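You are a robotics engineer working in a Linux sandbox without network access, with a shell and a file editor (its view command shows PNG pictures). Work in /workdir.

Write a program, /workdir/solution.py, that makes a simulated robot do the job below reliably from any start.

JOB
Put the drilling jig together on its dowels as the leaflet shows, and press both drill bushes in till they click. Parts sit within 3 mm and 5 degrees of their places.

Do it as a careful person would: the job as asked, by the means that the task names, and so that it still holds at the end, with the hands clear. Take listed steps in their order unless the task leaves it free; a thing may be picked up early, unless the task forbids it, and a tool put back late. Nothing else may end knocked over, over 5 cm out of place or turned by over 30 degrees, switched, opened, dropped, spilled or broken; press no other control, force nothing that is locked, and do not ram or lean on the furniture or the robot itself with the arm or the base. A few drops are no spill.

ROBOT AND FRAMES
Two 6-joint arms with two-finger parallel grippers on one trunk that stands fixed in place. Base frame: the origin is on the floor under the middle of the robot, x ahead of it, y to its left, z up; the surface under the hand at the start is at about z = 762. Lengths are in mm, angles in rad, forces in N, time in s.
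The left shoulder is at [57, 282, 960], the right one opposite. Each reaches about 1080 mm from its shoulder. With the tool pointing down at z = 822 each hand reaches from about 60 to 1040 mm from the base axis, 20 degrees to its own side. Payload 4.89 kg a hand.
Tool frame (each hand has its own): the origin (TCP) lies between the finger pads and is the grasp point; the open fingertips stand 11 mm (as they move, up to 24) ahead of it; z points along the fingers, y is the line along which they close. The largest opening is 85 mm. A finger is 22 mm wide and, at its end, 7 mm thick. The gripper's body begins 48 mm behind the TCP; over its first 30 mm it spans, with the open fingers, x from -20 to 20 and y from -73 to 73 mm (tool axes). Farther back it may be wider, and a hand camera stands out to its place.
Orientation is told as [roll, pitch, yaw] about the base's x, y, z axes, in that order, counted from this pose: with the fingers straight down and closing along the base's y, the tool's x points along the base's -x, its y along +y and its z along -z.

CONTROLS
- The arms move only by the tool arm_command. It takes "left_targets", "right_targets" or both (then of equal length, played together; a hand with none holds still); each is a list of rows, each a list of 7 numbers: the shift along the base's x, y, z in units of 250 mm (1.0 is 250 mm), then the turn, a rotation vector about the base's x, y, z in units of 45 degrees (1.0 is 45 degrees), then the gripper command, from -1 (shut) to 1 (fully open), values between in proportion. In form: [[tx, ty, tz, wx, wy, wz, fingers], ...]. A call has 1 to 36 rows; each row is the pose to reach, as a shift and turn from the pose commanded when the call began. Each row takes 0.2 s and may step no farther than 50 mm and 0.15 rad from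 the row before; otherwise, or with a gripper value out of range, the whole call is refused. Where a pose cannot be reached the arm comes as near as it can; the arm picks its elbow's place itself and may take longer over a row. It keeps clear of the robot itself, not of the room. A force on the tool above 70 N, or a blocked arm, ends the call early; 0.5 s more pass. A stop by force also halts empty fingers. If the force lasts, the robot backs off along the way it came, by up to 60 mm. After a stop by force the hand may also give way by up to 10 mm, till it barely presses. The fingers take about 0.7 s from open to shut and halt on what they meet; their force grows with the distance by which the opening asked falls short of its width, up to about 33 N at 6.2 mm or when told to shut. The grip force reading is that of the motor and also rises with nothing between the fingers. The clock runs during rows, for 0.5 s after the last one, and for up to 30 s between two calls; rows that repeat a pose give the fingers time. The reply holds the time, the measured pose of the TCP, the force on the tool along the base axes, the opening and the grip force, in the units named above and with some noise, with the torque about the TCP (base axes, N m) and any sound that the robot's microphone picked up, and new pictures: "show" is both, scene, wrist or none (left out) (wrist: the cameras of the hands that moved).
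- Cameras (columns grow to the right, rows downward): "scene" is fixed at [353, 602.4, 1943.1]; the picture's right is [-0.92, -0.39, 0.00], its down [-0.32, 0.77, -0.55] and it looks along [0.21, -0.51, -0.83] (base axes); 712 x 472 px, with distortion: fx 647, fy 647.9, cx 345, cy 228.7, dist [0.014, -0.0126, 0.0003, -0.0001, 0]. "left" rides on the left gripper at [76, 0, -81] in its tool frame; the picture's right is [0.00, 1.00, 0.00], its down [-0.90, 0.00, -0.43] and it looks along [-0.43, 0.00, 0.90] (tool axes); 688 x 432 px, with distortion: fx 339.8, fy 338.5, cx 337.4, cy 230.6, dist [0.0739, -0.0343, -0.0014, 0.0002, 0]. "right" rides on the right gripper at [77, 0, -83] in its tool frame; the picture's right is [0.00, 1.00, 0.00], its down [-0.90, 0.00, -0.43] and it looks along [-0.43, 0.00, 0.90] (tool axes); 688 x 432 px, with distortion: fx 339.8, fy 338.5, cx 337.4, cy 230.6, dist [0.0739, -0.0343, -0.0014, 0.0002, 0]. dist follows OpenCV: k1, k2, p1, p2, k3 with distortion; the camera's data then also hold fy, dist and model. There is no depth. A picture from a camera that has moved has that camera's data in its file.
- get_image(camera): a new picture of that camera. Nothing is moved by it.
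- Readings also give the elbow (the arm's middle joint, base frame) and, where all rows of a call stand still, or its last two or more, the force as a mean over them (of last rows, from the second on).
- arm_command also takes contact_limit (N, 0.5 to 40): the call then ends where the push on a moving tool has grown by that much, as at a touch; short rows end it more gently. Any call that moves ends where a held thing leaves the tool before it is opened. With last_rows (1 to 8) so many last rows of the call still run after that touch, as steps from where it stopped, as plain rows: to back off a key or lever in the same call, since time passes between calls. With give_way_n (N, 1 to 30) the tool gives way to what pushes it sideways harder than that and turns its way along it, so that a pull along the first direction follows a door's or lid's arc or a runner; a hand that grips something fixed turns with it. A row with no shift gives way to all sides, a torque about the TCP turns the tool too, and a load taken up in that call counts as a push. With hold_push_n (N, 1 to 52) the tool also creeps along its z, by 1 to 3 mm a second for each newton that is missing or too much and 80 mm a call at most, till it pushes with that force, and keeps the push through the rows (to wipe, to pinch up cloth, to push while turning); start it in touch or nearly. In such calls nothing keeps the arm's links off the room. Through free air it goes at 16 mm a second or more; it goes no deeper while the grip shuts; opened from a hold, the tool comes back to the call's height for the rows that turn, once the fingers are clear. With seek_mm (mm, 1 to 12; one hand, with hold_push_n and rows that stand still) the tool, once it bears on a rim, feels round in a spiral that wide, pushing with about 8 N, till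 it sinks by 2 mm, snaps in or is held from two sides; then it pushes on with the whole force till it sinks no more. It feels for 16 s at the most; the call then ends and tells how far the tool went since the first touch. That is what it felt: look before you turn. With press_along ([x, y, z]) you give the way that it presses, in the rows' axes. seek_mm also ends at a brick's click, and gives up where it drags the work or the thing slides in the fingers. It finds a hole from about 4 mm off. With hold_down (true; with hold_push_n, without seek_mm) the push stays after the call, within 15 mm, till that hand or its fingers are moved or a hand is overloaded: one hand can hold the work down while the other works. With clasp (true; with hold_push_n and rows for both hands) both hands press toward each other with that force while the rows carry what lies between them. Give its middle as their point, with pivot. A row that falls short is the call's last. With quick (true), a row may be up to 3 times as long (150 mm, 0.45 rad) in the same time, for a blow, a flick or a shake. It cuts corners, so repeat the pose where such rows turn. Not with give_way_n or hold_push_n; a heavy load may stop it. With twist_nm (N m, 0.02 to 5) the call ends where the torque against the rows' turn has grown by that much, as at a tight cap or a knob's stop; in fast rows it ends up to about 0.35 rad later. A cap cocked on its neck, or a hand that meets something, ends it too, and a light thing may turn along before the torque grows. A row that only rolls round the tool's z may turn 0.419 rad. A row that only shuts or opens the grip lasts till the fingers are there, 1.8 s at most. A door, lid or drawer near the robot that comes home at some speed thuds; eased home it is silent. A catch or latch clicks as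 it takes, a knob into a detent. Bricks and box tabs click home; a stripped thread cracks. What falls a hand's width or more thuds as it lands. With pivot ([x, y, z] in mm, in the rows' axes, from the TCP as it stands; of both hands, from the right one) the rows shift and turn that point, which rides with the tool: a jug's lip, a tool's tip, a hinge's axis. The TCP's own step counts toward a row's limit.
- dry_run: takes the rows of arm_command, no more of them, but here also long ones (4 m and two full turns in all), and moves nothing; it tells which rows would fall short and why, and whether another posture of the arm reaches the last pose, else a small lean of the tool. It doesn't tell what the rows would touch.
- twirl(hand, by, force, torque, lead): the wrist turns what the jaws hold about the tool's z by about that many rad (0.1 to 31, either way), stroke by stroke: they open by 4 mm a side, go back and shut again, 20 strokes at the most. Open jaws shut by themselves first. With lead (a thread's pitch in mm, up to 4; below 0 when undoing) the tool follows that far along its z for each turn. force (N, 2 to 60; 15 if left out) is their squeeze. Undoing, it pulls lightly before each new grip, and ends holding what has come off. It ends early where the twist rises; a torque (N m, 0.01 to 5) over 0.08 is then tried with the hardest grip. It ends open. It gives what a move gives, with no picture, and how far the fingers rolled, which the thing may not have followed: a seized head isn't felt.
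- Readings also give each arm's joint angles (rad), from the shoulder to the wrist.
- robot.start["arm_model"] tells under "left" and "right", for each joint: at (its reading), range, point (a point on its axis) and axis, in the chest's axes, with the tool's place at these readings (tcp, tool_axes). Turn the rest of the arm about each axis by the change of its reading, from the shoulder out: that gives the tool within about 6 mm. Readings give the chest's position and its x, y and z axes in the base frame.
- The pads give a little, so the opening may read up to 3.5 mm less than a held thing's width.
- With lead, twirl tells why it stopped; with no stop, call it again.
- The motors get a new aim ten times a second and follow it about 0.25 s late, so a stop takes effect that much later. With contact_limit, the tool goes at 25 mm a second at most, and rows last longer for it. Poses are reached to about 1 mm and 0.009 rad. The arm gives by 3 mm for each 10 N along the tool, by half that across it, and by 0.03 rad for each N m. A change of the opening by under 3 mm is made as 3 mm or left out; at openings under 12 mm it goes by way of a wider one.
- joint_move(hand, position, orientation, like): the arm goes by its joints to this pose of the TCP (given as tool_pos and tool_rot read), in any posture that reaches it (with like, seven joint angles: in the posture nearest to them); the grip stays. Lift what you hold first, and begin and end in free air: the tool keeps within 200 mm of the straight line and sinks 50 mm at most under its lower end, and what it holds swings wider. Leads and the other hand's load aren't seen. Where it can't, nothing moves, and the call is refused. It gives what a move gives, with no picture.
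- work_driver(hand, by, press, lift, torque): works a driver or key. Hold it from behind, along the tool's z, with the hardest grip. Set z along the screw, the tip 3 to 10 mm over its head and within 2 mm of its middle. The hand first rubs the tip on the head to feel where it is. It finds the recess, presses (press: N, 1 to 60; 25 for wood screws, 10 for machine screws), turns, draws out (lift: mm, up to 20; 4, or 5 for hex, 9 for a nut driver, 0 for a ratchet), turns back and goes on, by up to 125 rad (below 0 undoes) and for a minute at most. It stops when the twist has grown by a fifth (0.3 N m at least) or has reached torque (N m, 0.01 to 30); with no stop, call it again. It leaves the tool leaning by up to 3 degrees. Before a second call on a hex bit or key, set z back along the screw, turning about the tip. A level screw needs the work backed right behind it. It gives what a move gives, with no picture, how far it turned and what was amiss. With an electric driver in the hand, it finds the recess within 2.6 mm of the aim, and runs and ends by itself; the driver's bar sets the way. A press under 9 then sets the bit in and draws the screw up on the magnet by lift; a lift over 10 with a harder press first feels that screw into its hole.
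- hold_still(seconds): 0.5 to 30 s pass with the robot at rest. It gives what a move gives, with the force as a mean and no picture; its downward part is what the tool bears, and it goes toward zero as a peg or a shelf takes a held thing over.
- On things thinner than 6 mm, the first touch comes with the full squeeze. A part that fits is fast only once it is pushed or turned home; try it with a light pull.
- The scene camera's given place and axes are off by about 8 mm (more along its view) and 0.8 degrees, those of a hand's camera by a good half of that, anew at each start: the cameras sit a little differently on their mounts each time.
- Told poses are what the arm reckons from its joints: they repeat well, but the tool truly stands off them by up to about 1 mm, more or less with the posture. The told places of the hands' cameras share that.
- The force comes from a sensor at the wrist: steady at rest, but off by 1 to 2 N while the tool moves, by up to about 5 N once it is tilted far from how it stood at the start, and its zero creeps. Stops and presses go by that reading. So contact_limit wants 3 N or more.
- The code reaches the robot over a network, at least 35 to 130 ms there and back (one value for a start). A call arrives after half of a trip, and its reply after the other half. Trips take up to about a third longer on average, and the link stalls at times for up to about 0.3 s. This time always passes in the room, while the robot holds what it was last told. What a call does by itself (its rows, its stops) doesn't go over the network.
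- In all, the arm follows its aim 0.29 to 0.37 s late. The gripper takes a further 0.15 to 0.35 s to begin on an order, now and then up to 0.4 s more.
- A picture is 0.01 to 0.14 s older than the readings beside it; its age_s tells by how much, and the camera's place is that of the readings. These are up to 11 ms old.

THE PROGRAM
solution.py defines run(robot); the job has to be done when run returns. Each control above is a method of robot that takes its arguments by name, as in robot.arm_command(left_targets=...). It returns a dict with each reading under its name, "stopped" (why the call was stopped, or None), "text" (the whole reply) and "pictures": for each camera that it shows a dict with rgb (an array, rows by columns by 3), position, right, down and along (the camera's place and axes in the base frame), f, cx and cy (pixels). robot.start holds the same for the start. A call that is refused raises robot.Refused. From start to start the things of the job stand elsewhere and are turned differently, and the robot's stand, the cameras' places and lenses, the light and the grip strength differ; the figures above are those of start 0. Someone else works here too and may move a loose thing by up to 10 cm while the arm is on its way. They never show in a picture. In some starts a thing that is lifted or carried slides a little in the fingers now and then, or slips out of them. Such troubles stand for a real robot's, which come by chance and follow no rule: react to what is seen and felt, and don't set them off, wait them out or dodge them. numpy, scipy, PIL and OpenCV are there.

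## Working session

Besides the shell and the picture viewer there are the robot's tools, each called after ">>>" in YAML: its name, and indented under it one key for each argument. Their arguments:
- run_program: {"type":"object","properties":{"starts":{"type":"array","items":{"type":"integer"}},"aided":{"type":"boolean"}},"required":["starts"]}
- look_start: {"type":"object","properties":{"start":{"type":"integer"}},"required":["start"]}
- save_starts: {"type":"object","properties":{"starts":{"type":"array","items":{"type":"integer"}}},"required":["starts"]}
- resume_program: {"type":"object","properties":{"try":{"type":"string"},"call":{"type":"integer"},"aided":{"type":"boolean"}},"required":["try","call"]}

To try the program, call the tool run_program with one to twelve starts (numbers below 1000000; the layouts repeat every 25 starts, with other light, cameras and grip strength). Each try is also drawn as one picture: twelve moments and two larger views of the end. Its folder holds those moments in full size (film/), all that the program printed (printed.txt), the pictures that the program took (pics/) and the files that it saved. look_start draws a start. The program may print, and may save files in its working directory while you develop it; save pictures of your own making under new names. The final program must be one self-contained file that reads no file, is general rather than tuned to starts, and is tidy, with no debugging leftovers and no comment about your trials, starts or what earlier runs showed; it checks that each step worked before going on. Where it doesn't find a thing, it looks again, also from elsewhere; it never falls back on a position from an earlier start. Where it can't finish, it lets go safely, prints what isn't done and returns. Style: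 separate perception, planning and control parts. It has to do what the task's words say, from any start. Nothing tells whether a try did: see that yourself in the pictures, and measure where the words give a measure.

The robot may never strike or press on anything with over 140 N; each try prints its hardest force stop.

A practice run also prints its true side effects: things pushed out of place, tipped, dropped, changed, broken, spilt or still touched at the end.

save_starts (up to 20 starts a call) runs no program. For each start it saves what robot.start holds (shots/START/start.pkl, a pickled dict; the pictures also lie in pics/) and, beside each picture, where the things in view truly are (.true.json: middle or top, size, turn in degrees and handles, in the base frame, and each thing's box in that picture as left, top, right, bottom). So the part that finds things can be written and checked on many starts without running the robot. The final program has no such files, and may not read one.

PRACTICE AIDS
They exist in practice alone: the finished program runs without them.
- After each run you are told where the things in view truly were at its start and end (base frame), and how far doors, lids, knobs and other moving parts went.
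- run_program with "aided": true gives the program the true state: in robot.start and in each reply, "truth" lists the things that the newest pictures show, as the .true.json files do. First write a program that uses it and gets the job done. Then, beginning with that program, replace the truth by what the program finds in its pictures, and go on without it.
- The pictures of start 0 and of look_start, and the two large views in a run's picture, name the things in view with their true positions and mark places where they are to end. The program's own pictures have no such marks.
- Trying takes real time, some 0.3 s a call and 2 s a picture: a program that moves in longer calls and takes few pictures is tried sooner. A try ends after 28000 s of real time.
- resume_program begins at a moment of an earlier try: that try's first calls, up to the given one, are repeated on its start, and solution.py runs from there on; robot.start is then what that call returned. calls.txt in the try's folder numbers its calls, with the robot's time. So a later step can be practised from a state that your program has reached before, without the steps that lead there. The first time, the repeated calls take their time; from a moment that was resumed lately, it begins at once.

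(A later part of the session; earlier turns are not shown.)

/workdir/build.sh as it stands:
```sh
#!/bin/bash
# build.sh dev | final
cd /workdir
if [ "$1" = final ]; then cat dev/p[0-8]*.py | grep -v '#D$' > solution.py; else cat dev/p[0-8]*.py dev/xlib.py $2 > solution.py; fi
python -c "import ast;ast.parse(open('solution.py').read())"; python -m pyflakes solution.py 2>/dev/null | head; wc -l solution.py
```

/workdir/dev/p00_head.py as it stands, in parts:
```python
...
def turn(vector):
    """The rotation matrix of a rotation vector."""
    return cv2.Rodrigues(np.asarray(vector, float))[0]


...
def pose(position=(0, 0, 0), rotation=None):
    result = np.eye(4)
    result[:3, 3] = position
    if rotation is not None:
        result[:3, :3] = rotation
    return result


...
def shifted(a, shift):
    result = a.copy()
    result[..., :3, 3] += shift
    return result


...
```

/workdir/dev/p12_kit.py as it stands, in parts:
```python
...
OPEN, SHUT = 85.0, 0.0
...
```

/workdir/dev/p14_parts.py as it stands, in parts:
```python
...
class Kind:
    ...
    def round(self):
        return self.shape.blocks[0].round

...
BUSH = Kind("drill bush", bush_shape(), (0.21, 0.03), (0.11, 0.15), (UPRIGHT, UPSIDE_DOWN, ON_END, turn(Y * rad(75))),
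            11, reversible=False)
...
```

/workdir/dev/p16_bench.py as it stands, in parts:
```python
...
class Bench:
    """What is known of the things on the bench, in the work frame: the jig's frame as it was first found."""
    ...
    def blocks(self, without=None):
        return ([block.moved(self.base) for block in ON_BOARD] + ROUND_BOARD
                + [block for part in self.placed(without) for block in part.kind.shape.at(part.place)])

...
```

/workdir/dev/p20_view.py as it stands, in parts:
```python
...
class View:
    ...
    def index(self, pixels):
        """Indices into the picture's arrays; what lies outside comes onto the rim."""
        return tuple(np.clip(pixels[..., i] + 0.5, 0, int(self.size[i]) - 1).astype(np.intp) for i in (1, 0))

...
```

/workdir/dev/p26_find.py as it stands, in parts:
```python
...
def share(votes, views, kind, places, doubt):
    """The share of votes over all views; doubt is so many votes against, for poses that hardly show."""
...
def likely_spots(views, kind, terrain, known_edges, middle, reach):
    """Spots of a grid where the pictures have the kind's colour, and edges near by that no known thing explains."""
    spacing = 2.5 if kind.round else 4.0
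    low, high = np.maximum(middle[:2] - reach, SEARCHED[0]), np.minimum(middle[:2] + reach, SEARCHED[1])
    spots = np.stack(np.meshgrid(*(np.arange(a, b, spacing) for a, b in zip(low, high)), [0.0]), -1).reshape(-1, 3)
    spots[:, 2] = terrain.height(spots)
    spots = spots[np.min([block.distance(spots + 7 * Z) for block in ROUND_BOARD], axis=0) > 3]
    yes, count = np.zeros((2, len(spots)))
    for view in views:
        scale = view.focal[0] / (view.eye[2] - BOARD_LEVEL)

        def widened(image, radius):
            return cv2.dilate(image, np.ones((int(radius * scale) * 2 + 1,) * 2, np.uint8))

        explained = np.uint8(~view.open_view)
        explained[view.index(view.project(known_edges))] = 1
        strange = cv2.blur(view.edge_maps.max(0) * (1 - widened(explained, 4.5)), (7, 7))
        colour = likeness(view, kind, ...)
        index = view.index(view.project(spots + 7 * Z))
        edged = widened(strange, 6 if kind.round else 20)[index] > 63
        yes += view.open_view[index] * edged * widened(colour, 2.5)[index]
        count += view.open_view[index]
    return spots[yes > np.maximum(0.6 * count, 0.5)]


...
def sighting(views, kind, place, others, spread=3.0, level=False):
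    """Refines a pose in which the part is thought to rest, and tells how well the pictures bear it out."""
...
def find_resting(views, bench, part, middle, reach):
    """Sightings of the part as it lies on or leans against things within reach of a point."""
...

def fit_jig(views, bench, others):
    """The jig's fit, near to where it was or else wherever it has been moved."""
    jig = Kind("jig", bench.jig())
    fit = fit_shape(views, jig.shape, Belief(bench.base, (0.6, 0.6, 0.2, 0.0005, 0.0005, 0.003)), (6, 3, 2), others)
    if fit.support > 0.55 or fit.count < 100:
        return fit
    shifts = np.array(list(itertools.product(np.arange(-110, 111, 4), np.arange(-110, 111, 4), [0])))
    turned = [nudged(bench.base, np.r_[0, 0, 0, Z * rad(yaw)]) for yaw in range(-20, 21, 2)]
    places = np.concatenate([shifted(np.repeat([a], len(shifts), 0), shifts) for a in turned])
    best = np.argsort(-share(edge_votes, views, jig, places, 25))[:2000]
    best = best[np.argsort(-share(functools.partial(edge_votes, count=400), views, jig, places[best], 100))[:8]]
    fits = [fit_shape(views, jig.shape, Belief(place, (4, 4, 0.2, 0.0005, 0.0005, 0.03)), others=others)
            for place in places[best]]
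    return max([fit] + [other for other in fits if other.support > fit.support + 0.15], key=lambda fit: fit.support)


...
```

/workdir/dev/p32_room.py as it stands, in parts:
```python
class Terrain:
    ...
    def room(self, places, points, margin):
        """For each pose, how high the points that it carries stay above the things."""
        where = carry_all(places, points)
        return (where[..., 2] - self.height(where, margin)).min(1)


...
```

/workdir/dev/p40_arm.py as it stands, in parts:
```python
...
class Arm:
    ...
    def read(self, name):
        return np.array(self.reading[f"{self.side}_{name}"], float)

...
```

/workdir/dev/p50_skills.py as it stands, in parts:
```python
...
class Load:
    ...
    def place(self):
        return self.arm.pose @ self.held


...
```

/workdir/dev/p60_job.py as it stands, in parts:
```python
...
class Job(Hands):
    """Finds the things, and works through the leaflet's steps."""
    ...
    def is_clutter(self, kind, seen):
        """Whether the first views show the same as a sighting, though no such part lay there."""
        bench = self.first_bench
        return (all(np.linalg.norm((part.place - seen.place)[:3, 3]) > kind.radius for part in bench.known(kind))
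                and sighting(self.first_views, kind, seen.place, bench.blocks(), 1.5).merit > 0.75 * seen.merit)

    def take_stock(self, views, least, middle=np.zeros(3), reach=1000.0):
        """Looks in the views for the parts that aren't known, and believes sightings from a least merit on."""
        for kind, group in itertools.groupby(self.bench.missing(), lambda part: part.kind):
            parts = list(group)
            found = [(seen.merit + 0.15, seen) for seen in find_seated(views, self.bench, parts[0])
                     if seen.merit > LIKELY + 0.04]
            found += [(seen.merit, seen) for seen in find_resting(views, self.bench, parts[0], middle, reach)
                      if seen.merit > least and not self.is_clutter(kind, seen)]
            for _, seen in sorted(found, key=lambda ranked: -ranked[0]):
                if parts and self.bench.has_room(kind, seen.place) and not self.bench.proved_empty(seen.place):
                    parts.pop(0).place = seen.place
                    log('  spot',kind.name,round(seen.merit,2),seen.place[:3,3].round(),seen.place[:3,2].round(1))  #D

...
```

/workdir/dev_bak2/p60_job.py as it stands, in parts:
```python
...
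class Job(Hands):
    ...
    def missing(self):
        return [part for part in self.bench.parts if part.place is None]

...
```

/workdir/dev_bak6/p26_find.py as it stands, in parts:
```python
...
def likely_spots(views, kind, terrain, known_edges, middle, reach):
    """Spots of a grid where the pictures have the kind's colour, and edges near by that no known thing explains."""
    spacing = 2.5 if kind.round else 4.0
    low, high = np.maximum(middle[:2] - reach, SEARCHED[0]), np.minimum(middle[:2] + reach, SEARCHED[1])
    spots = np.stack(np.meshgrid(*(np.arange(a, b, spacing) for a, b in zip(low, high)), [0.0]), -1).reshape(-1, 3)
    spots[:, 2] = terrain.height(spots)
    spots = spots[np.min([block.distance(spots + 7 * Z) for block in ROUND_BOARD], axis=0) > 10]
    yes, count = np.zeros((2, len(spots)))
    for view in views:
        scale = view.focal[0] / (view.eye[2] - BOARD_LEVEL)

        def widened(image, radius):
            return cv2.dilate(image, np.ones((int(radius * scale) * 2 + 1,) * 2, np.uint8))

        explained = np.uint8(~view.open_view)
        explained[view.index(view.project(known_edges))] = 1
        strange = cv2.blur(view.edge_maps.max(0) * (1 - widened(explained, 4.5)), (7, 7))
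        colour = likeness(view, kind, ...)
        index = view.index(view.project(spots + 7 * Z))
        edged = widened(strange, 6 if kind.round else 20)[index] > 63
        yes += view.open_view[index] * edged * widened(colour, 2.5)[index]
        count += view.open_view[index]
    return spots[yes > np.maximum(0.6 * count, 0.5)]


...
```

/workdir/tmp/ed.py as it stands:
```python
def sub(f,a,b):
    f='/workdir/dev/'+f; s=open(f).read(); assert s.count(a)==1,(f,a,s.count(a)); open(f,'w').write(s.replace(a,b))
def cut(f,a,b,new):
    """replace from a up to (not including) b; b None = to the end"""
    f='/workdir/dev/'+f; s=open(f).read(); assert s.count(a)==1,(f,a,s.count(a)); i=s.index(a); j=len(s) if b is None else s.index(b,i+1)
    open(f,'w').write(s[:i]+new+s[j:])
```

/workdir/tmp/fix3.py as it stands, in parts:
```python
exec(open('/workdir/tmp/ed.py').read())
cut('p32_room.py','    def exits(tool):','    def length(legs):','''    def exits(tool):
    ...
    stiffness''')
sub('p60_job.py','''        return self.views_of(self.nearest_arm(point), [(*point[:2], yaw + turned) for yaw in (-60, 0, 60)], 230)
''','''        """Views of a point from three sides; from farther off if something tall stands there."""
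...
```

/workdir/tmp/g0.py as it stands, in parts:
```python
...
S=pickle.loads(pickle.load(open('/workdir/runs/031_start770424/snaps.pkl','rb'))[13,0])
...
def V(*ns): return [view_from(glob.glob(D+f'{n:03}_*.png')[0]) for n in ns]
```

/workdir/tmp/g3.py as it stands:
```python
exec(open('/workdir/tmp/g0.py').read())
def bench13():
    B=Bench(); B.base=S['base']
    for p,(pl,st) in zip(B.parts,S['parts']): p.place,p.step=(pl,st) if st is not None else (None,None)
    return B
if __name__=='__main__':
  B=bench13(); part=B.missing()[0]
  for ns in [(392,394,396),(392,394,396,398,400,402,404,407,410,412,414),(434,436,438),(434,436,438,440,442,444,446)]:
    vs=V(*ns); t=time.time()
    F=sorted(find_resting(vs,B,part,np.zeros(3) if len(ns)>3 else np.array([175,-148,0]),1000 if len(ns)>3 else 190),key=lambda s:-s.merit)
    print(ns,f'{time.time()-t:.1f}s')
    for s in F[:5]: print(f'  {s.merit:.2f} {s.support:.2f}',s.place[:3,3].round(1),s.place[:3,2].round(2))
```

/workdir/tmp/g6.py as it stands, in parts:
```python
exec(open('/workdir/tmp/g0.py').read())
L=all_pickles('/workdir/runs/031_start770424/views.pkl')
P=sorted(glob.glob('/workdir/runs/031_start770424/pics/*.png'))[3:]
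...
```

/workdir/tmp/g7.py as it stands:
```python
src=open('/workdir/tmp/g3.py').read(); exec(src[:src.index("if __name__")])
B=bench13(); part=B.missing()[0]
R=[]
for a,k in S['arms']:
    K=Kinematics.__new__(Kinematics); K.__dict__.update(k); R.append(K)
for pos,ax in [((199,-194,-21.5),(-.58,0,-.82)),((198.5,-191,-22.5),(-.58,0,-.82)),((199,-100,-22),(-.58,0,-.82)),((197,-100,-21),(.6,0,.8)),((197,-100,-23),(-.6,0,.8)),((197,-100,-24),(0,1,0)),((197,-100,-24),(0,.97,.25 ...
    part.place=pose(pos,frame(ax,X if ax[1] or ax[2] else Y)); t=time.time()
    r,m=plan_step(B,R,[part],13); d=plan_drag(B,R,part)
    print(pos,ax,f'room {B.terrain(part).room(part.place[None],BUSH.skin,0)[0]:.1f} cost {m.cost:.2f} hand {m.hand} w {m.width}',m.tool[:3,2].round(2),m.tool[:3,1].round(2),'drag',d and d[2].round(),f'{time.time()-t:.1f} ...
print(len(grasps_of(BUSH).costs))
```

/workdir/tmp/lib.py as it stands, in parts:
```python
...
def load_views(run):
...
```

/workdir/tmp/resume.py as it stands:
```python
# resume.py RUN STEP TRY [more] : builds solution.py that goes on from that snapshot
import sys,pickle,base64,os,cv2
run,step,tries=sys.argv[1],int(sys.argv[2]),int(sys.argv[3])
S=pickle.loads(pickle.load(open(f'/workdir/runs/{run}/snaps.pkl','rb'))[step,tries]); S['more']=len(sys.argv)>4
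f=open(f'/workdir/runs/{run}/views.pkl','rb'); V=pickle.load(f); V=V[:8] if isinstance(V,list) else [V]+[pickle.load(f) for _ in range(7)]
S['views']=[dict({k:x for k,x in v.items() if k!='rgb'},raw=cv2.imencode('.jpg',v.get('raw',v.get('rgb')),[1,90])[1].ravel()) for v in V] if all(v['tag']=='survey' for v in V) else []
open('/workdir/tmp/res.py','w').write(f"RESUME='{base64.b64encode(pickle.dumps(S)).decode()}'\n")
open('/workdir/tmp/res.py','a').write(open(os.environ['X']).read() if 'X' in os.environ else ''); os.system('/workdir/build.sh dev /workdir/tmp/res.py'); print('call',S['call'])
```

```bash
cd /workdir; cat > tmp/e.py <<'E'
exec(open('/workdir/tmp/ed.py').read())
import shutil; shutil.copy('/workdir/dev_bak6/p26_find.py','/workdir/dev/p26_find.py')
sub('p26_find.py','axis=0) > 10]','axis=0) > 3]')
cut('p26_find.py','def fit_jig','    """The jig','''def find_wedged(views, bench, part, middle):
    """The best sighting of a round part near a point, at whatever slant it may be caught between things."""
    kind, terrain, others = part.kind, bench.terrain(part), bench.blocks(part)
    shifts = np.array(list(itertools.product(np.arange(-4.5, 5, 1.5), np.arange(-4.5, 5, 1.5), [0])))
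    ranked = []
    for tilt in np.arange(1, 8) * np.pi / 8:
        for yaw in np.linspace(0, 2 * np.pi, int(16 * np.sin(tilt)), endpoint=False):
            places = shifted(np.repeat([pose(middle, turn(Z * yaw) @ turn(Y * tilt))], len(shifts), 0), shifts)
            places = shifted(places, -terrain.room(places, kind.skin, 0)[:, None] * Z)
            score = share(edge_votes, views, kind, places, 25) * share(colour_votes, views, kind, places, 2)
            ranked.append((score.max(), places[score.argmax()]))
    ranked.sort(key=lambda scored: -scored[0])
    best = max((sighting(views, kind, place, others) for _, place in ranked[:30]), key=lambda seen: seen.merit)
    return sighting(views, kind, best.place, others)


def fit_jig(views, bench, others):
''')
cut('p60_job.py','            found += [(seen.merit, seen) for seen in find_resting','            for _, seen in sorted(found','''            found += [(seen.merit, seen) for seen in self.loose_sightings(views, parts[0], middle, reach)
                      if seen.merit > least]
''')
sub('p60_job.py','    def take_stock(','''    def loose_sightings(self, views, part, middle, reach):
        """Sightings of a part outside the racks. A fallen bush that shows only unclearly may be wedged at a slant."""
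        found = [seen for seen in find_resting(views, self.bench, part, middle, reach)
                 if seen.merit > 0.2 and not self.is_clutter(part.kind, seen)]
        best = max(found, key=lambda seen: seen.merit, default=None)
        if part.kind is BUSH and self.first_views and best and best.merit < 0.62:
            wedged = find_wedged(views, self.bench, part, best.place[:3, 3])
            log('  wedged',round(best.merit,2),best.place[:3,3].round(),round(wedged.merit,2),wedged.place[:3,3].round(),wedged.place[:3,2].round(2))  #D
            if wedged.merit > max(best.merit + 0.06, 0.48):
                found.append(wedged)
        return found

    def take_stock(''')
E
python tmp/e.py; cd tmp; cat > g9.py <<'E'
src=open('/workdir/tmp/g3.py').read(); exec(src[:src.index("if __name__")])
log=print
J=Job.__new__(Job); J.bench=bench13(); J.first_bench=Bench()
for q,f in zip(J.first_bench.parts,S['first']): q.place=f
J.first_views=[v for v in load_views('031_start770424') if v.tag=='survey'][:8]
part=J.bench.missing()[0]
for ns in [(392,394,396),(434,436,438),(392,394,396,398,400,402,404,407,410,412,414),(434,436,438,440,442,444,446)]:
    vs=V(*ns); t=time.time()
    F=sorted(J.loose_sightings(vs,part,np.zeros(3) if len(ns)>3 else np.array([175,-148,0]),1000 if len(ns)>3 else 190),key=lambda s:-s.merit)
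    print(len(ns),f'{time.time()-t:.1f}s')
    for s in F[:3]: print(f'  {s.merit:.2f} {s.support:.2f}',s.place[:3,3].round(1),s.place[:3,2].round(2))
E
python g9.py; python g7.py
```

```text
  wedged 0.44 [ 200. -192.  -27.] 0.72 [ 199. -191.  -24.] [-0.69  0.04 -0.72]
3 3.9s
  0.72 0.69 [ 198.9 -191.5  -23.6] [-0.69  0.04 -0.72]
  0.44 0.41 [ 200.5 -192.3  -27.5] [-0.92  0.26  0.28]
  0.41 0.40 [ 197.2 -189.3  -25.5] [-0.26 -0.93  0.26]
  wedged 0.49 [ 199. -192.  -28.] 0.75 [ 198. -191.  -23.] [-0.69  0.03 -0.72]
3 4.1s
  0.75 0.72 [ 198.4 -191.   -22.6] [-0.69  0.03 -0.72]
  0.49 0.46 [ 199.1 -191.9  -28.4] [-0.29 -0.9   0.32]
  0.41 0.39 [ 198.8 -192.   -25.8] [-0.87  0.33  0.37]
  wedged 0.26 [199. -76. -25.] 0.35 [202. -83. -13.] [-0.83  0.   -0.56]
11 8.2s
  0.26 0.29 [198.7 -76.4 -25.5] [0.97 0.03 0.26]
  wedged 0.45 [ 197. -190.  -25.] 0.58 [ 198. -191.  -22.] [-0.57 -0.02 -0.82]
7 6.1s
  0.58 0.57 [ 198.3 -190.8  -22.1] [-0.57 -0.02 -0.82]
  0.45 0.42 [ 196.8 -190.   -25.4] [-0.3  -0.92  0.26]
  0.40 0.38 [ 198.8 -191.2  -24.1] [-0.88  0.39  0.29]
(199, -194, -21.5) (-0.58, 0, -0.82) room -8.8 cost 16.49 hand 1 w 22.0 [ 0.64  0.   -0.77] [-0.  1.  0.] drag None 10.7s
(198.5, -191, -22.5) (-0.58, 0, -0.82) room -9.8 cost 7.98 hand 1 w 22.0 [ 0.64  0.   -0.77] [-0.  1.  0.] drag [  0. -50.   0.] 9.8s
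(199, -100, -22) (-0.58, 0, -0.82) room -9.3 cost inf hand 0 w 22.0 [ 0.82  0.   -0.58] [ 0. -1.  0.] drag None 9.7s
(197, -100, -21) (0.6, 0, 0.8) room -15.1 cost 7.54 hand 1 w 22.0 [ 0.39  0.   -0.92] [0. 1. 0.] drag [-43. -25.   0.] 10.1s
(197, -100, -23) (-0.6, 0, 0.8) room -13.2 cost 1.32 hand 1 w 22.0 [ 0.37  0.   -0.93] [0. 1. 0.] drag [-43. -25.   0.] 0.4s
(197, -100, -24) (0, 1, 0) room -2.5 cost 16.01 hand 1 w 21.0 [ 0.5   0.   -0.87] [0. 1. 0.] drag [  0. -20.   0.] 10.7s
(197, -100, -24) (0, 0.97, 0.25) room -2.2 cost inf hand 0 w 22.0 [1. 0. 0.] [ 0.    0.25 -0.97] drag [  0. -20.   0.] 11.2s
(197, -100, -22) (0, 0, -1) room -9.7 cost inf hand 0 w 22.0 [1. 0. 0.] [ 0. -1.  0.] drag [-43. -25.   0.] 10.3s
(196, -100, -23) (0.7, 0, -0.7) room -13.9 cost inf hand 0 w 22.0 [0.71 0.   0.71] [ 0. -1.  0.] drag [-43. -25.   0.] 9.9s
1018
```

```bash
cd /workdir; cat runs/030_start770424/printed.txt | head -20; sed -n 338,356p runs/030_start770424/calls.txt | cut -c1-220; cat dev/p40_arm.py
```

```text
Step 14: the drill bush slipped out of the fingers.
Step 14: no drill bush is to be seen.
Step 14: the fingers didn't close on the drill bush as they should.
Step 14: no drill bush is to be seen.
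Step 14: no drill bush is to be seen.
Step 14: no drill bush is to be seen.
Step 14: no drill bush is to be seen.
Step 14: no drill bush is to be seen.
Step 14: no drill bush is to be seen.
Step 14: no drill bush is to be seen.
Step 14: no drill bush is to be seen.
Step 14: no drill bush is to be seen.
Giving up: step 14 can't be done.
Not done: step 14 (drill bush).
338 605.2 s arm_command
339 608.1 s arm_command
340 608.9 s arm_command
341 610.0 s arm_command
342 612.3 s arm_command
343 613.8 s arm_command
344 615.4 s arm_command
345 617.4 s arm_command
346 620.7 s arm_command
347 621.6 s arm_command
348 624.1 s arm_command
349 624.9 s arm_command
350 627.4 s arm_command
351 628.3 s arm_command
352 631.8 s arm_command
353 632.6 s arm_command
354 634.5 s arm_command
355 635.4 s arm_command
356 637.3 s arm_command


# ======================================================================================
# Control: one arm
# ======================================================================================

ROWS_PER_CALL, ROW_SHIFT, ROW_TURN = 36, 44.0, 0.135


class Trouble(Exception):
    """Something didn't go as planned; the text tells what."""


def rows_along(leg):
    """Poses along a leg, evenly spaced and each within one row's step of the one before."""
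    shifts = np.linalg.norm(np.diff(leg[:, :3, 3], axis=0), axis=1)
    turns = np.linalg.norm(turn_of(leg[1:, :3, :3] @ leg[:-1, :3, :3].transpose(0, 2, 1)), axis=1)
    along = np.r_[0, np.cumsum(np.maximum(shifts / ROW_SHIFT, turns / ROW_TURN) + 1e-9)]
    marks = np.interp(np.linspace(0, along[-1], int(along[-1]) + 2)[1:-1], along, np.arange(len(leg)))
    return [blend(leg[int(mark)], leg[int(mark) + 1], mark % 1) for mark in marks] + [leg[-1]]


class Arm:
    """Moves one hand. Its poses are those of the true gripper, in the work frame."""

    def __init__(self, robot, side):
        self.robot, self.side = robot, side
        self.sign = 1 if side == "left" else -1
        self.kinematics = Kinematics(robot.start, side)
        self.reading = robot.start
        self.opening = OPEN
        self.gripper = np.eye(4)
        self.mount = inverse(self.told_pose) @ told_place(robot.start["pictures"][side])
        self.cast = (0.0, 0.0)
        self.told_aim, self.averaged = self.told_pose, 1
        self.clicks = 0
        self.zero = np.zeros(3)  # what the force reads with nothing touched

    def read(self, name):
        return np.array(self.reading[f"{self.side}_{name}"], float)

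    def from_told(self, tool):
        return inverse(self.kinematics.origin) @ tool @ self.gripper

    @property
    def told_pose(self):
        return pose(self.read("tool_pos"), Rotation.from_euler("xyz", self.read("tool_rot")).as_matrix() @ DOWN)

    @property
    def pose(self):
        return self.from_told(self.told_pose)

    @property
    def aim(self):
        """The commanded pose. The tool scatters round it, so moves are reckoned from it and not from a reading."""
        return self.from_told(self.told_aim)

    @property
    def gap(self):
        return float(self.read("finger_gap"))

    @property
    def force(self):
        return self.read("contact_force") @ self.kinematics.origin[:3, :3]

    def set_calibration(self, mount, gripper, base):
        """Takes the true places of camera and gripper, and moves the work frame onto the base."""
        self.gripper, self.mount = gripper, inverse(gripper) @ mount
        self.kinematics.origin = self.kinematics.origin @ pose(base[:3, 3], turn(Z * turn_of(base[:3, :3])[2]))

    def command(self, targets, touching=False, **options):
        """Plays one row for each pose; returns why it stopped, or None."""
        begin, targets = self.told_aim, self.kinematics.origin @ np.array(targets) @ inverse(self.gripper)
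        fingers = np.clip(2 * self.opening / OPEN - 1, -1, 1)
        rows = [np.r_[(row - begin)[:3, 3] / 250, turn_of(row[:3, :3] @ begin[:3, :3].T) / rad(45), fingers].tolist()
                for row in targets]
        try:
            self.reading = self.robot.arm_command(**{f"{self.side}_targets": rows}, **options)
        except self.robot.Refused as refusal:
            raise Trouble(f"a move was refused ({refusal})") from refusal
        stopped, aim = self.reading["stopped"], targets[-1]
        self.clicks += any(line.startswith("heard") and ("snap" in line or "click" in line)
                           for line in self.reading["text"].splitlines())
        if stopped and "row's line" in stopped:
            way = unit((aim - begin)[:3, 3])
            aim = pose(aim[:3, 3] + way * ((self.told_pose - aim)[:3, 3] @ way), aim[:3, :3])
        elif stopped or "hold_push_n" in options:
            aim, self.averaged = self.told_pose, 0
        if not stopped and not touching and np.linalg.norm(self.force) < 4:
            self.averaged = min(self.averaged + 1, 5)
            near = np.linalg.norm(offset(aim, self.told_pose) / (2, 2, 2, 0.02, 0.02, 0.02)) < 1
            aim = blend(aim, self.told_pose, 1 / self.averaged if near else 1)
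        self.told_aim = aim
        return stopped

    def play(self, legs, **options):
        """Moves along legs of poses that begin at the aim; returns why it stopped, or None."""
        rows = [row for leg in legs for row in rows_along(leg) + [leg[-1]]]
        for some in batches(rows, ROWS_PER_CALL):
            if stopped := self.command(some, **options):
                return stopped
        return None

    def follow(self, target, **options):
        """Moves to a pose on the straight way; returns why it stopped, or None."""
        return self.play([straight_leg(self.aim, target)], **options)

    def shift(self, way, pace=ROW_SHIFT, **options):
        """Moves the aim along a straight way, pace mm a row; returns why it stopped, or None."""
        count = min(int(np.linalg.norm(way) / pace) + 1, ROWS_PER_CALL)
        return self.command([shifted(self.aim, way * (k + 1) / count) for k in range(count)], **options)

    def stand(self, rows, **options):
        return self.command([self.aim] * rows, **options)

    def seek(self, force, width):
        """Feels round for the hole that a part stands on the rim of, and pushes it in."""
        self.stand(5, hold_push_n=force, press_along=[0, 0, -1], seek_mm=width)

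    def push(self, target, force):
        """Pushes down toward a pose till the tool is there, bears that force or a click is heard; then eases off.

        Under load the arm yields sideways too, which would cock the part; each step makes up for that.
        """
        clicks = self.clicks
        for _ in range(30):
            apart, felt = (target - self.pose)[:3, 3], self.force - self.zero
            log('      push',apart,felt)  #D
            if apart[2] > 0 or felt[2] > force or self.clicks > clicks:
                break
            aside = (np.clip(0.9 * apart, -0.8, 0.8) + felt / 7) * (1, 1, 0)
            if self.command([shifted(self.aim, aside - Z * np.clip((force + 2 - felt[2]) / 1.8, 1, 3))] * 2):
                break
        self.ease()

    def ease(self):
        """Takes the load off the tool without moving it."""
        if np.linalg.norm(self.force - self.zero) > 3:
            self.command([blend(self.aim, pose(self.pose[:3, 3], self.aim[:3, :3]), share) for share in (0.4, 0.7, 1)])

    def set_opening(self, opening):
        self.opening = opening
        self.stand(2)

    def picture(self):
        """A picture of the hand's camera, with the opening and the told pose that go with it."""
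        self.stand(1, show="wrist")
        return self.reading["pictures"][self.side], self.gap, self.told_pose

    def view_of(self, picture, gap, told_pose):
        return View(picture, self.mount, self.from_told(told_pose), gap, self.cast)

    def look(self):
        return self.view_of(*self.picture())
```

```bash
cd /workdir; ls runs/030_start770424/pics | grep png | sed -n 95,125p; sed -n 356,400p runs/030_start770424/calls.txt | cut -c1-60 | tr '\n' ';'; python - <<'E'
import json,glob
for n in (392,394,396):
    p=glob.glob(f'/workdir/runs/030_start770424/pics/{n}_*.json'); print(p)
E
tail -40 runs/031_start770424/log.txt | cut -c1-200
```

```text
440_right.png
442_right.png
444_right.png
446_right.png
450_left.png
452_left.png
454_left.png
456_left.png
458_left.png
460_left.png
462_left.png
464_left.png
467_right.png
470_right.png
472_right.png
474_right.png
476_right.png
483_right.png
485_right.png
488_right.png
490_right.png
492_right.png
494_right.png
496_right.png
499_left.png
501_left.png
503_left.png
505_left.png
507_left.png
509_left.png
511_left.png
356 637.3 s arm_command;357 638.2 s arm_command;358 640.1 s arm_command;359 641.0 s arm_command;360 644.1 s arm_command;361 648.1 s arm_command;362 649.0 s arm_command;363 651.8 s arm_command;364 653.5 s arm_command;365 655.4 s arm_command;366 656.3 s arm_command;367 658.2 s arm_command;368 659.1 s arm_command;369 664.4 s arm_command;370 665.2 s arm_command;371 667.3 s arm_command;372 668.2 s arm_command;373 670.3 s arm_command;374 671.2 s arm_command;375 673.3 s arm_command;376 674.1 s arm_command;377 677.7 s arm_command;378 680.4 s arm_command;379 681.2 s arm_command;380 683.3 s arm_command;381 684.2 s arm_command;382 686.5 s arm_command;383 687.3 s arm_command;384 689.4 s arm_command;385 690.3 s arm_command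;386 701.2 s arm_command;387 702.0 s arm_command;388 704.5 s arm_command;389 705.4 s arm_command;390 707.9 s arm_command;391 708.8 s arm_command;392 713.8 s arm_command;393 714.6 s arm_command;394 716.7 s arm_command;395 717.5 s arm_command;396 719.4 s arm_command;397 720.3 s arm_command;398 722.2 s arm_command;399 723.1 s arm_command;400 726.2 s arm_command;['/workdir/runs/030_start770424/pics/392_right.json']
['/workdir/runs/030_start770424/pics/394_right.json']
['/workdir/runs/030_start770424/pics/396_right.json']
   press 8 h 1.2 [ 0.3 -0.6] F [-0.4 -0.2  1.2] LIM TRUE[-0.0  1.0  1.5] T0
      push [-0.3  0.6 -4.2] [-0.5 -0.0  0.2]
      push [-0.2  0.3 -4.1] [-0.4 -2.2  4.7]
      push [-0.2  0.2 -4.0] [-1.1 -3.4  9.9]
      push [ 0.2  0.5 -3.1] [-0.4 -1.5 13.2]
   press 55 h 0.2 [-0.0 -0.5] clicks 1 TRUE[-0.0  0.0  0.5] T0
   jig sup 0.78 n 618 [ 0.1  0.1  0.0 -0.0 -0.0 -0.1]
   check 0.80 n 57 [ 0.2  0.2  0.0  0.3 -2.2 -0.0] TRUE[-0.0  0.0  0.5] T0
STEP 13 try 0 t 609 call 336
  take drill bush right lean 5 skew 0 w 22 cost 0.7 sup 0.63 merit 0.70 [ 0.7  0.2  0.0 -0.0  0.1 -0.2] at [ 175.0 -148.0  -13.0] TRUE[-0.9 -0.2 -1.0] T0
   gap 20.9 F [-0.5  0.2  0.6] off [-0.1 -0.0  0.3 -0.1  0.1  0.1]
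   held sup 0.78 n 120 [-0.7 -0.0  0.9  5.1] TRUE[-0.5  0.3  0.8] T5  home True lean 0
   jig sup 0.78 n 852 [ 0.1 -0.0  0.1 -0.0  0.0  0.1]
   aligned [ 0.2 -0.1 15.3 -0.1  0.1  0.2]
   down h 0.7 [0.6 0.0] F [-0.4 -0.8  6.0]  TRUE[ 0.0 -0.2  1.7] T1
   press 8 h 0.9 [-0.1  0.1] F [-0.3  0.4  2.2] LIM TRUE[0.0 0.0 1.5] T0
      push [ 0.1 -0.1 -3.9] [-0.1  0.5  1.5]
      push [ 0.1 -0.1 -3.8] [-1.0 -0.1  5.7]
      push [ 0.1 -0.2 -3.6] [-1.9 -0.6 11.0]
      push [ 0.4 -0.2 -2.9] [-4.5 -0.4 15.1]
   press 55 h 0.0 [-0.4  0.2] clicks 1 TRUE[0.0 0.0 0.5] T0
   jig sup 0.81 n 530 [ 0.2 -0.1 -0.0  0.0 -0.0 -0.0]
   check 0.88 n 57 [ 0.1  0.3  0.0  1.7 -1.2  0.0] TRUE[0.0 0.0 0.5] T0
   jig sup 0.75 n 2345 [-0.3  0.1 -0.1  0.0  0.0  0.0]
   final 8 0.87 n 204 [ 0.9  0.1 -0.2]
   final 9 0.92 n 148 [ 0.3 -0.7 -0.2]
   final 10 0.91 n 141 [-0.1 -0.7 -0.0]
   final 11 0.88 n 280 [ 0.2  0.2 -0.2]
   final 0 0.84 n 183 [ 0.4  0.6 -0.2]
   final 1 0.58 n 32 [-0.8  0.6 -0.1]
   final 13 0.77 n 178 [0.6 0.2 0.1]
   final 12 0.77 n 178 [0.5 0.1 0.1]
   final 4 0.81 n 53 [ 0.1 -0.2  0.1]
   final 5 0.94 n 63 [ 0.1 -0.2  0.0]
   final 3 0.90 n 27 [-0.0 -0.1 -0.0]
   final 6 0.75 n 28 [ 0.1 -0.3  0.0]
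   final 7 0.77 n 52 [0.2 0.0 0.0]
   final 2 0.84 n 64 [-0.1 -0.0  0.1]
END 664.0
MEM 377
```

```bash
cd /workdir; ls runs/030_start770424/pics | grep png | awk -F_ '$1>325 && $1<440' | tr '\n' ' '; sed -n 400,440p runs/030_start770424/calls.txt | cut -c1-60 | sed 's/arm_command//' | tr '\n' ';'; head -3 runs/030_start770424/calls.txt
```

```text
329_left.png 333_right.png 339_right.png 341_right.png 355_right.png 357_right.png 363_right.png 365_right.png 382_right.png 384_right.png 392_right.png 394_right.png 396_right.png 398_right.png 400_right.png 402_right.png 404_right.png 407_left.png 410_left.png 412_left.png 414_left.png 416_left.png 418_left.png 420_left.png 422_left.png 425_right.png 427_right.png 430_right.png 432_right.png 434_right.png 436_right.png 438_right.png 400 726.2 s ;401 730.3 s ;402 731.1 s ;403 733.0 s ;404 733.9 s ;405 735.8 s ;406 736.7 s ;407 738.6 s ;408 739.4 s ;409 744.1 s ;410 745.0 s ;411 747.1 s ;412 747.9 s ;413 750.0 s ;414 750.9 s ;415 753.0 s ;416 753.9 s ;417 757.4 s ;418 760.0 s ;419 760.9 s ;420 763.0 s ;421 763.9 s ;422 766.0 s ;423 766.8 s ;424 768.9 s ;425 769.8 s ;426 788.2 s ;427 789.1 s ;428 790.2 s ;429 792.5 s ;430 794.1 s ;431 795.8 s ;432 797.0 s ;433 799.7 s ;434 800.6 s ;435 803.1 s ;436 803.9 s ;437 806.0 s ;438 806.9 s ;439 809.2 s ;440 810.1 s ;1 2.4 s arm_command
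2 4.8 s arm_command
3 5.7 s arm_command
```

```bash
cd /workdir; cat > tmp/x1.py <<'E'
_restore=restore
def restore(robot,S):
    job=_restore(robot,S)
    for p in job.bench.parts:
        if p.step is None: p.place=None
    job.troubled=True; job.focus=np.array([175.,-148,20]); job.busy=[job.arms[1]]
    for a in job.arms: a.told_aim=a.told_pose
    job.arms[1].opening=SHUT
    return job
E
X=tmp/x1.py python tmp/resume.py 031_start770424 13 0 more
```

```text
2451 solution.py
call 336
```

>>> resume_program:
  try: "030_start770424"
  call: 345
  aided: true

```text
start 770424: the program ran to its end; ended at 760 s after 69 calls; force stops 0; side effects: none; picture: runs/032_start770424/film.png
truly, at the start (base frame, mm): backing pad middle [770.0, -221.0, 784.0], turned 93.0 degrees; backing pad middle [828.0, -265.0, 784.0], turned -90.0 degrees; long dowel middle [710.0, 260.0, 804.0], turned -90.0 degrees; long dowel middle [710.0, 218.0, 804.0], turned -90.0 degrees; long dowel middle [710.0, 176.0, 804.0], turned -90.0 degrees; long dowel middle [765.0, 260.0, 804.0], turned -90.0 degrees; long dowel middle [765.0, 218.0, 804.0], turned -90.0 degrees; long dowel middle [765.0, 176.0, 804.0], turned -90.0 degrees; long fence middle [915.0, 0.0, 789.0], turned -90.0 degrees; short guide middle [658.0, -40.0, 789.0], turned 84.0 degrees; end stop middle [906.0, 211.0, 789.0], turned 126.0 degrees; bush bridge middle [908.0, -245.0, 780.0], turned 0.0 degrees; drill bush middle [921.0, -319.0, 784.0], turned -177.0 degrees; drill bush middle [940.0, -168.0, 784.0], turned 4.0 degrees; jig base middle [765.0, -20.0, 786.0], turned -90.0 degrees; drilling jig board middle [800.0, -20.0, 778.0], turned -90.0 degrees
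truly, at the end (base frame, mm): backing pad middle [765.0, -105.0, 800.0], turned 90.0 degrees; backing pad middle [765.0, 50.0, 800.0], turned -90.0 degrees; long dowel middle [733.0, 104.0, 812.0], turned -105.0 degrees; long dowel middle [733.0, 50.0, 812.0], turned -31.0 degrees; long dowel middle [798.0, -110.0, 812.0], turned -150.0 degrees; long dowel middle [733.0, -10.0, 812.0], turned -120.0 degrees; long dowel middle [798.0, 50.0, 812.0], turned -32.0 degrees; long fence middle [798.0, -30.0, 813.0], turned -90.0 degrees; short guide middle [733.0, 20.0, 813.0], turned 90.0 degrees; end stop middle [766.0, 104.0, 813.0], turned -179.0 degrees; bush bridge middle [766.0, 51.0, 834.0], turned -89.0 degrees; drill bush middle [766.0, 67.0, 840.0], turned -148.0 degrees
truly, parts that move: extraction switch turns from 0 (shut) to 90 (open) degrees: 0 at the start, 0 to 0 on the way, 0 at the end; drill power switch turns from 0 (shut) to 90 (open) degrees: 0 at the start, 0 to 0 on the way, 0 at the end
Step 14: the drill bush slipped out of the fingers.
```

```bash
cd /workdir; cut -c1-220 runs/032_start770424/log.txt | head -90; cat runs/032_start770424/printed.txt
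```

```text
STEP 13 try 0 t 617 call 336
   jig sup 0.78 n 143 [ 0.6  0.0 -0.0  0.0  0.0  0.2]
  wedged 0.31 [ 203.0 -193.0  -29.0] 0.46 [ 200.0 -189.0  -16.0] [-0.2 -1.0  0.2]
  wedged 0.35 [ 197.0 -196.0  -25.0] 0.69 [ 196.0 -189.0  -19.0] [-0.7  0.0 -0.7]
  spot drill bush 0.69 [ 196.0 -189.0  -19.0] [-0.7  0.0 -0.7]
  take drill bush right lean 30 skew 0 w 22 cost 7.6 sup 0.74 merit 0.63 [ 0.2  0.0  0.1  0.3  0.0 -0.3] at [ 196.0 -189.0  -19.0] TRUE[ 0.0 -0.2  0.5] T140
   gap 21.1 F [-1.0 -0.2  2.2] off [ 0.3  0.0 -0.5 -0.1 -0.0 -0.0]
TROUBLE the drill bush slipped out of the fingers
STEP 13 try 1 t 696 call 367
   jig sup 0.85 n 126 [ 0.2  0.4  0.0 -0.0 -0.0  0.0]
  spot drill bush 0.74 [ 133.0 -250.0  -14.0] [-0.7 -0.6  0.2]
  take drill bush right lean 46 skew 0 w 22 cost 3.3 sup 0.56 merit 0.63 [ 0.2 -0.1 -0.3  0.0  0.0  0.0] at [ 133.0 -250.0  -14.0] TRUE[ 0.6  0.6 -0.3] T76
   gap 22.1 F [-1.4 -1.1  1.6] off [ 0.4  0.9 -0.2  0.3 -0.1  0.1]
   held sup 0.76 n 120 [-0.0 -0.1  0.3 -0.0] TRUE[ 0.4  0.9 -0.3] T1  home True lean 30
   jig sup 0.68 n 735 [-0.0 -0.1  0.0  0.0 -0.0 -0.0]
   aligned [ 0.3 -0.1 16.0 -0.0 -0.1 -0.2]
   down h 1.7 [0.7 0.2] F [-0.0  0.2  2.2] LIM TRUE[ 0.7 -0.0  1.7] T2
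      push [ 0.0  0.0 -1.7] [0.2 0.3 2.2]
      push [-0.1  0.0 -1.3] [-0.1  0.4  6.6]
      push [ 0.3  0.2 -0.8] [ 0.4  1.7 11.5]
      push [ 0.1  0.2 -0.7] [-3.0  0.5 18.5]
      push [ 0.1  0.2 -0.7] [-3.3 -2.0 22.4]
   more h 1.5 [ 0.9 -0.1] F [-0.5  0.4  3.6]  TRUE[ 0.7 -0.0  1.7] T2
   press 8 h 1.2 [ 0.4 -0.2] F [ 0.4 -0.1  1.6] LIM TRUE[2.0 0.0 1.5] T0
      push [-0.4  0.2 -4.2] [ 0.0 -0.2  2.0]
      push [-0.4  0.2 -4.1] [-0.6 -0.1  7.1]
      push [-0.1 -0.2 -3.9] [ 0.2 -1.3 11.4]
      push [ 0.2 -0.2 -2.8] [-1.8 -1.8 15.4]
   press 55 h -0.2 [-0.1  0.3] clicks 1 TRUE[-0.0  1.0  0.5] T0
   jig sup 0.66 n 646 [ 0.1 -0.1 -0.1 -0.0 -0.0 -0.1]
   check 0.72 n 57 [ 0.6  0.3  0.0 -3.4  0.7 -0.0] TRUE[0.0 1.0 0.5] T0
END 760.0
MEM 379
Step 14: the drill bush slipped out of the fingers.
```

View /workdir/runs/032_start770424/film.png

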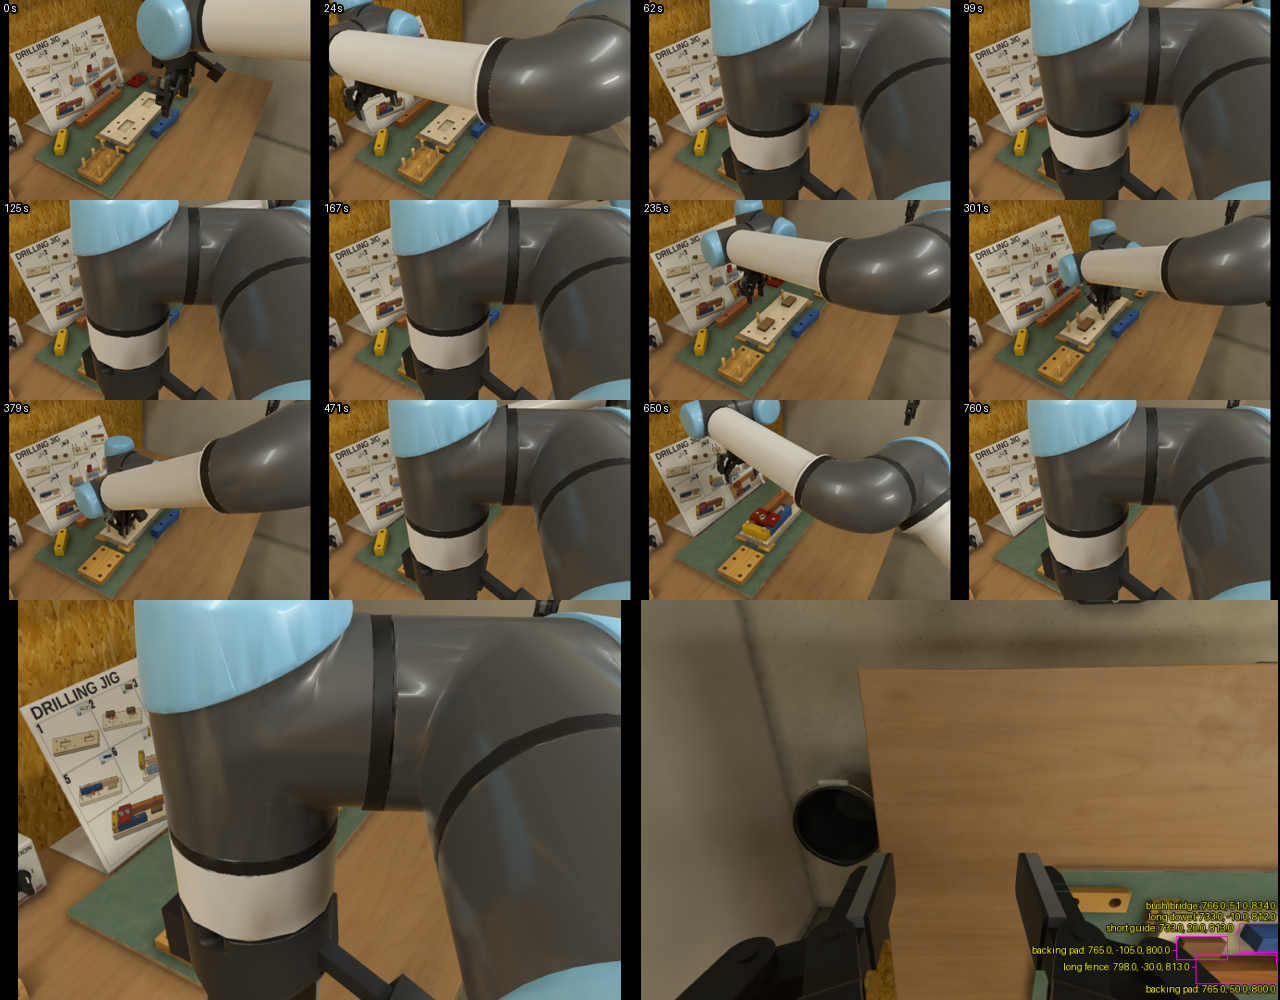

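```bash
cd /workdir/tmp; cat rack.py; ls ../runs | tail -40 | tr '\n' ' '; grep -n "def View\|class View" -A45 ../dev/p20_view.py | head -80
```

```text
exec(open('/workdir/tmp/lib.py').read())
def mk(d):
    v=View.__new__(View); v.__dict__.update(d); v.size=np.array(v.raw.shape[1::-1]); v.eye=v.place[:3,3]
    v.fingers=[b.moved(v.tool) for b in finger_blocks(v.gap)]; return v
for r in sys.argv[1:]:
  for d in sorted(glob.glob(f'/workdir/runs/{r}_start*')):
    L=all_pickles(d+'/views.pkl')
    first=[mk(x) for x in L[:8] if x['tag']=='survey']
    b=Bench(); others=b.blocks()
    full=[sighting(first,DOWEL,pose(s),others,1.0,level=True) for s in DOWEL_SLOTS]
    print(d[-12:],'full',' '.join(f'{s.merit:.2f}/{s.support:.2f}' for s in full))
    # later survey groups
    S=pickle.load(open(d+'/snaps.pkl','rb'))
    groups=[];cur=[]
    nch=0
    for x in L[8:]:
        if x['tag']=='check': nch+=1
        if x['tag']=='survey': cur.append(mk(x))
        elif cur:
            if nch>=8: groups.append(cur)
            cur=[]
    for g in groups:
        e=[sighting(g,DOWEL,pose(s),others,1.0,level=True) for s in DOWEL_SLOTS]
        print('        empty',len(g),' '.join(f'{s.merit:.2f}/{s.support:.2f}' for s in e))
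023_start91 023_start95 023_start99 024_start28 025_start87 026_start101 026_start104 026_start105 026_start107 026_start110 026_start115 026_start119 026_start123 027_start119 028_start125 028_start126 028_start127 028_start133 028_start134 028_start136 028_start139 028_start144 029_start153 029_start154 029_start162 029_start163 029_start167 029_start168 029_start171 029_start172 030_start13107 030_start2600 030_start3351 030_start40219 030_start58116 030_start7320 030_start770424 030_start91503 031_start770424 032_start770424 16:class View:
17-    """A picture, with the poses of its camera and of the tool that carries the camera."""
18-
19-    def __init__(self, picture, mount, tool=None, gap=None, cast=(0.0, 0.0)):
20-        self.raw = picture["rgb"]
21-        self.focal = np.array([picture["f"], picture.get("fy", picture["f"])])
22-        self.centre = np.array([picture["cx"], picture["cy"]])
23-        self.lens = np.array(picture.get("dist", np.zeros(5)), float)
24-        self.size = np.array(self.raw.shape[1::-1])
25-        self.tool = np.eye(4) if tool is None else tool
26-        self.gap, self.cast = gap, cast
27-        self.fingers = [] if gap is None else [block.moved(self.tool) for block in finger_blocks(gap)]
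28-        self.set_mount(mount)
29-
30-    @property
31-    def rgb(self):
32-        return cv2.GaussianBlur(np.float32(self.raw), (0, 0), 0.7)
33-
34-    def set_mount(self, mount):
35-        self.place = self.tool @ mount
36-        self.eye = self.place[:3, 3]
37-
38-    def in_tool_frame(self):
39-        view, back = copy.copy(self), inverse(self.tool)
40-        view.tool, view.fingers = np.eye(4), [block.moved(back) for block in self.fingers]
41-        view.set_mount(back @ self.place)
42-        return view
43-
44-    def project(self, points):
45-        """The pixels of points; those behind or far beside the camera land outside the picture."""
46-        return self.pixels_of((points - self.eye) @ self.place[:3, :3])
47-
48-    def pixels_of(self, local):
49-        """The same for points in the camera's frame."""
50-        depth = np.maximum(local[..., 2], 1e-3)
51-        x, y = (np.clip(local[..., i] / depth, -1.25, 1.25) for i in (0, 1))
52-        k1, k2, p1, p2, k3, fx, fy, cx, cy = np.r_[self.lens, self.focal, self.centre].tolist()
53-        square = x * x + y * y
54-        bent = np.minimum(square, 1.7)
55-        scale = 1 + bent * (k1 + bent * (k2 + bent * k3)) + 2 * (p1 * y + p2 * x)
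56-        return np.stack([(x * scale + p2 * square) * fx + cx, (y * scale + p1 * square) * fy + cy], -1)
57-
58-    def rays(self, pixels):
59-        flat = (np.reshape(pixels, (-1, 1, 2)) - self.centre) / self.focal
60-        flat = cv2.undistortPoints(flat, np.eye(3), self.lens).reshape(-1, 2)
61-        return np.column_stack([flat, np.ones(len(flat))]) @ self.place[:3, :3].T
```

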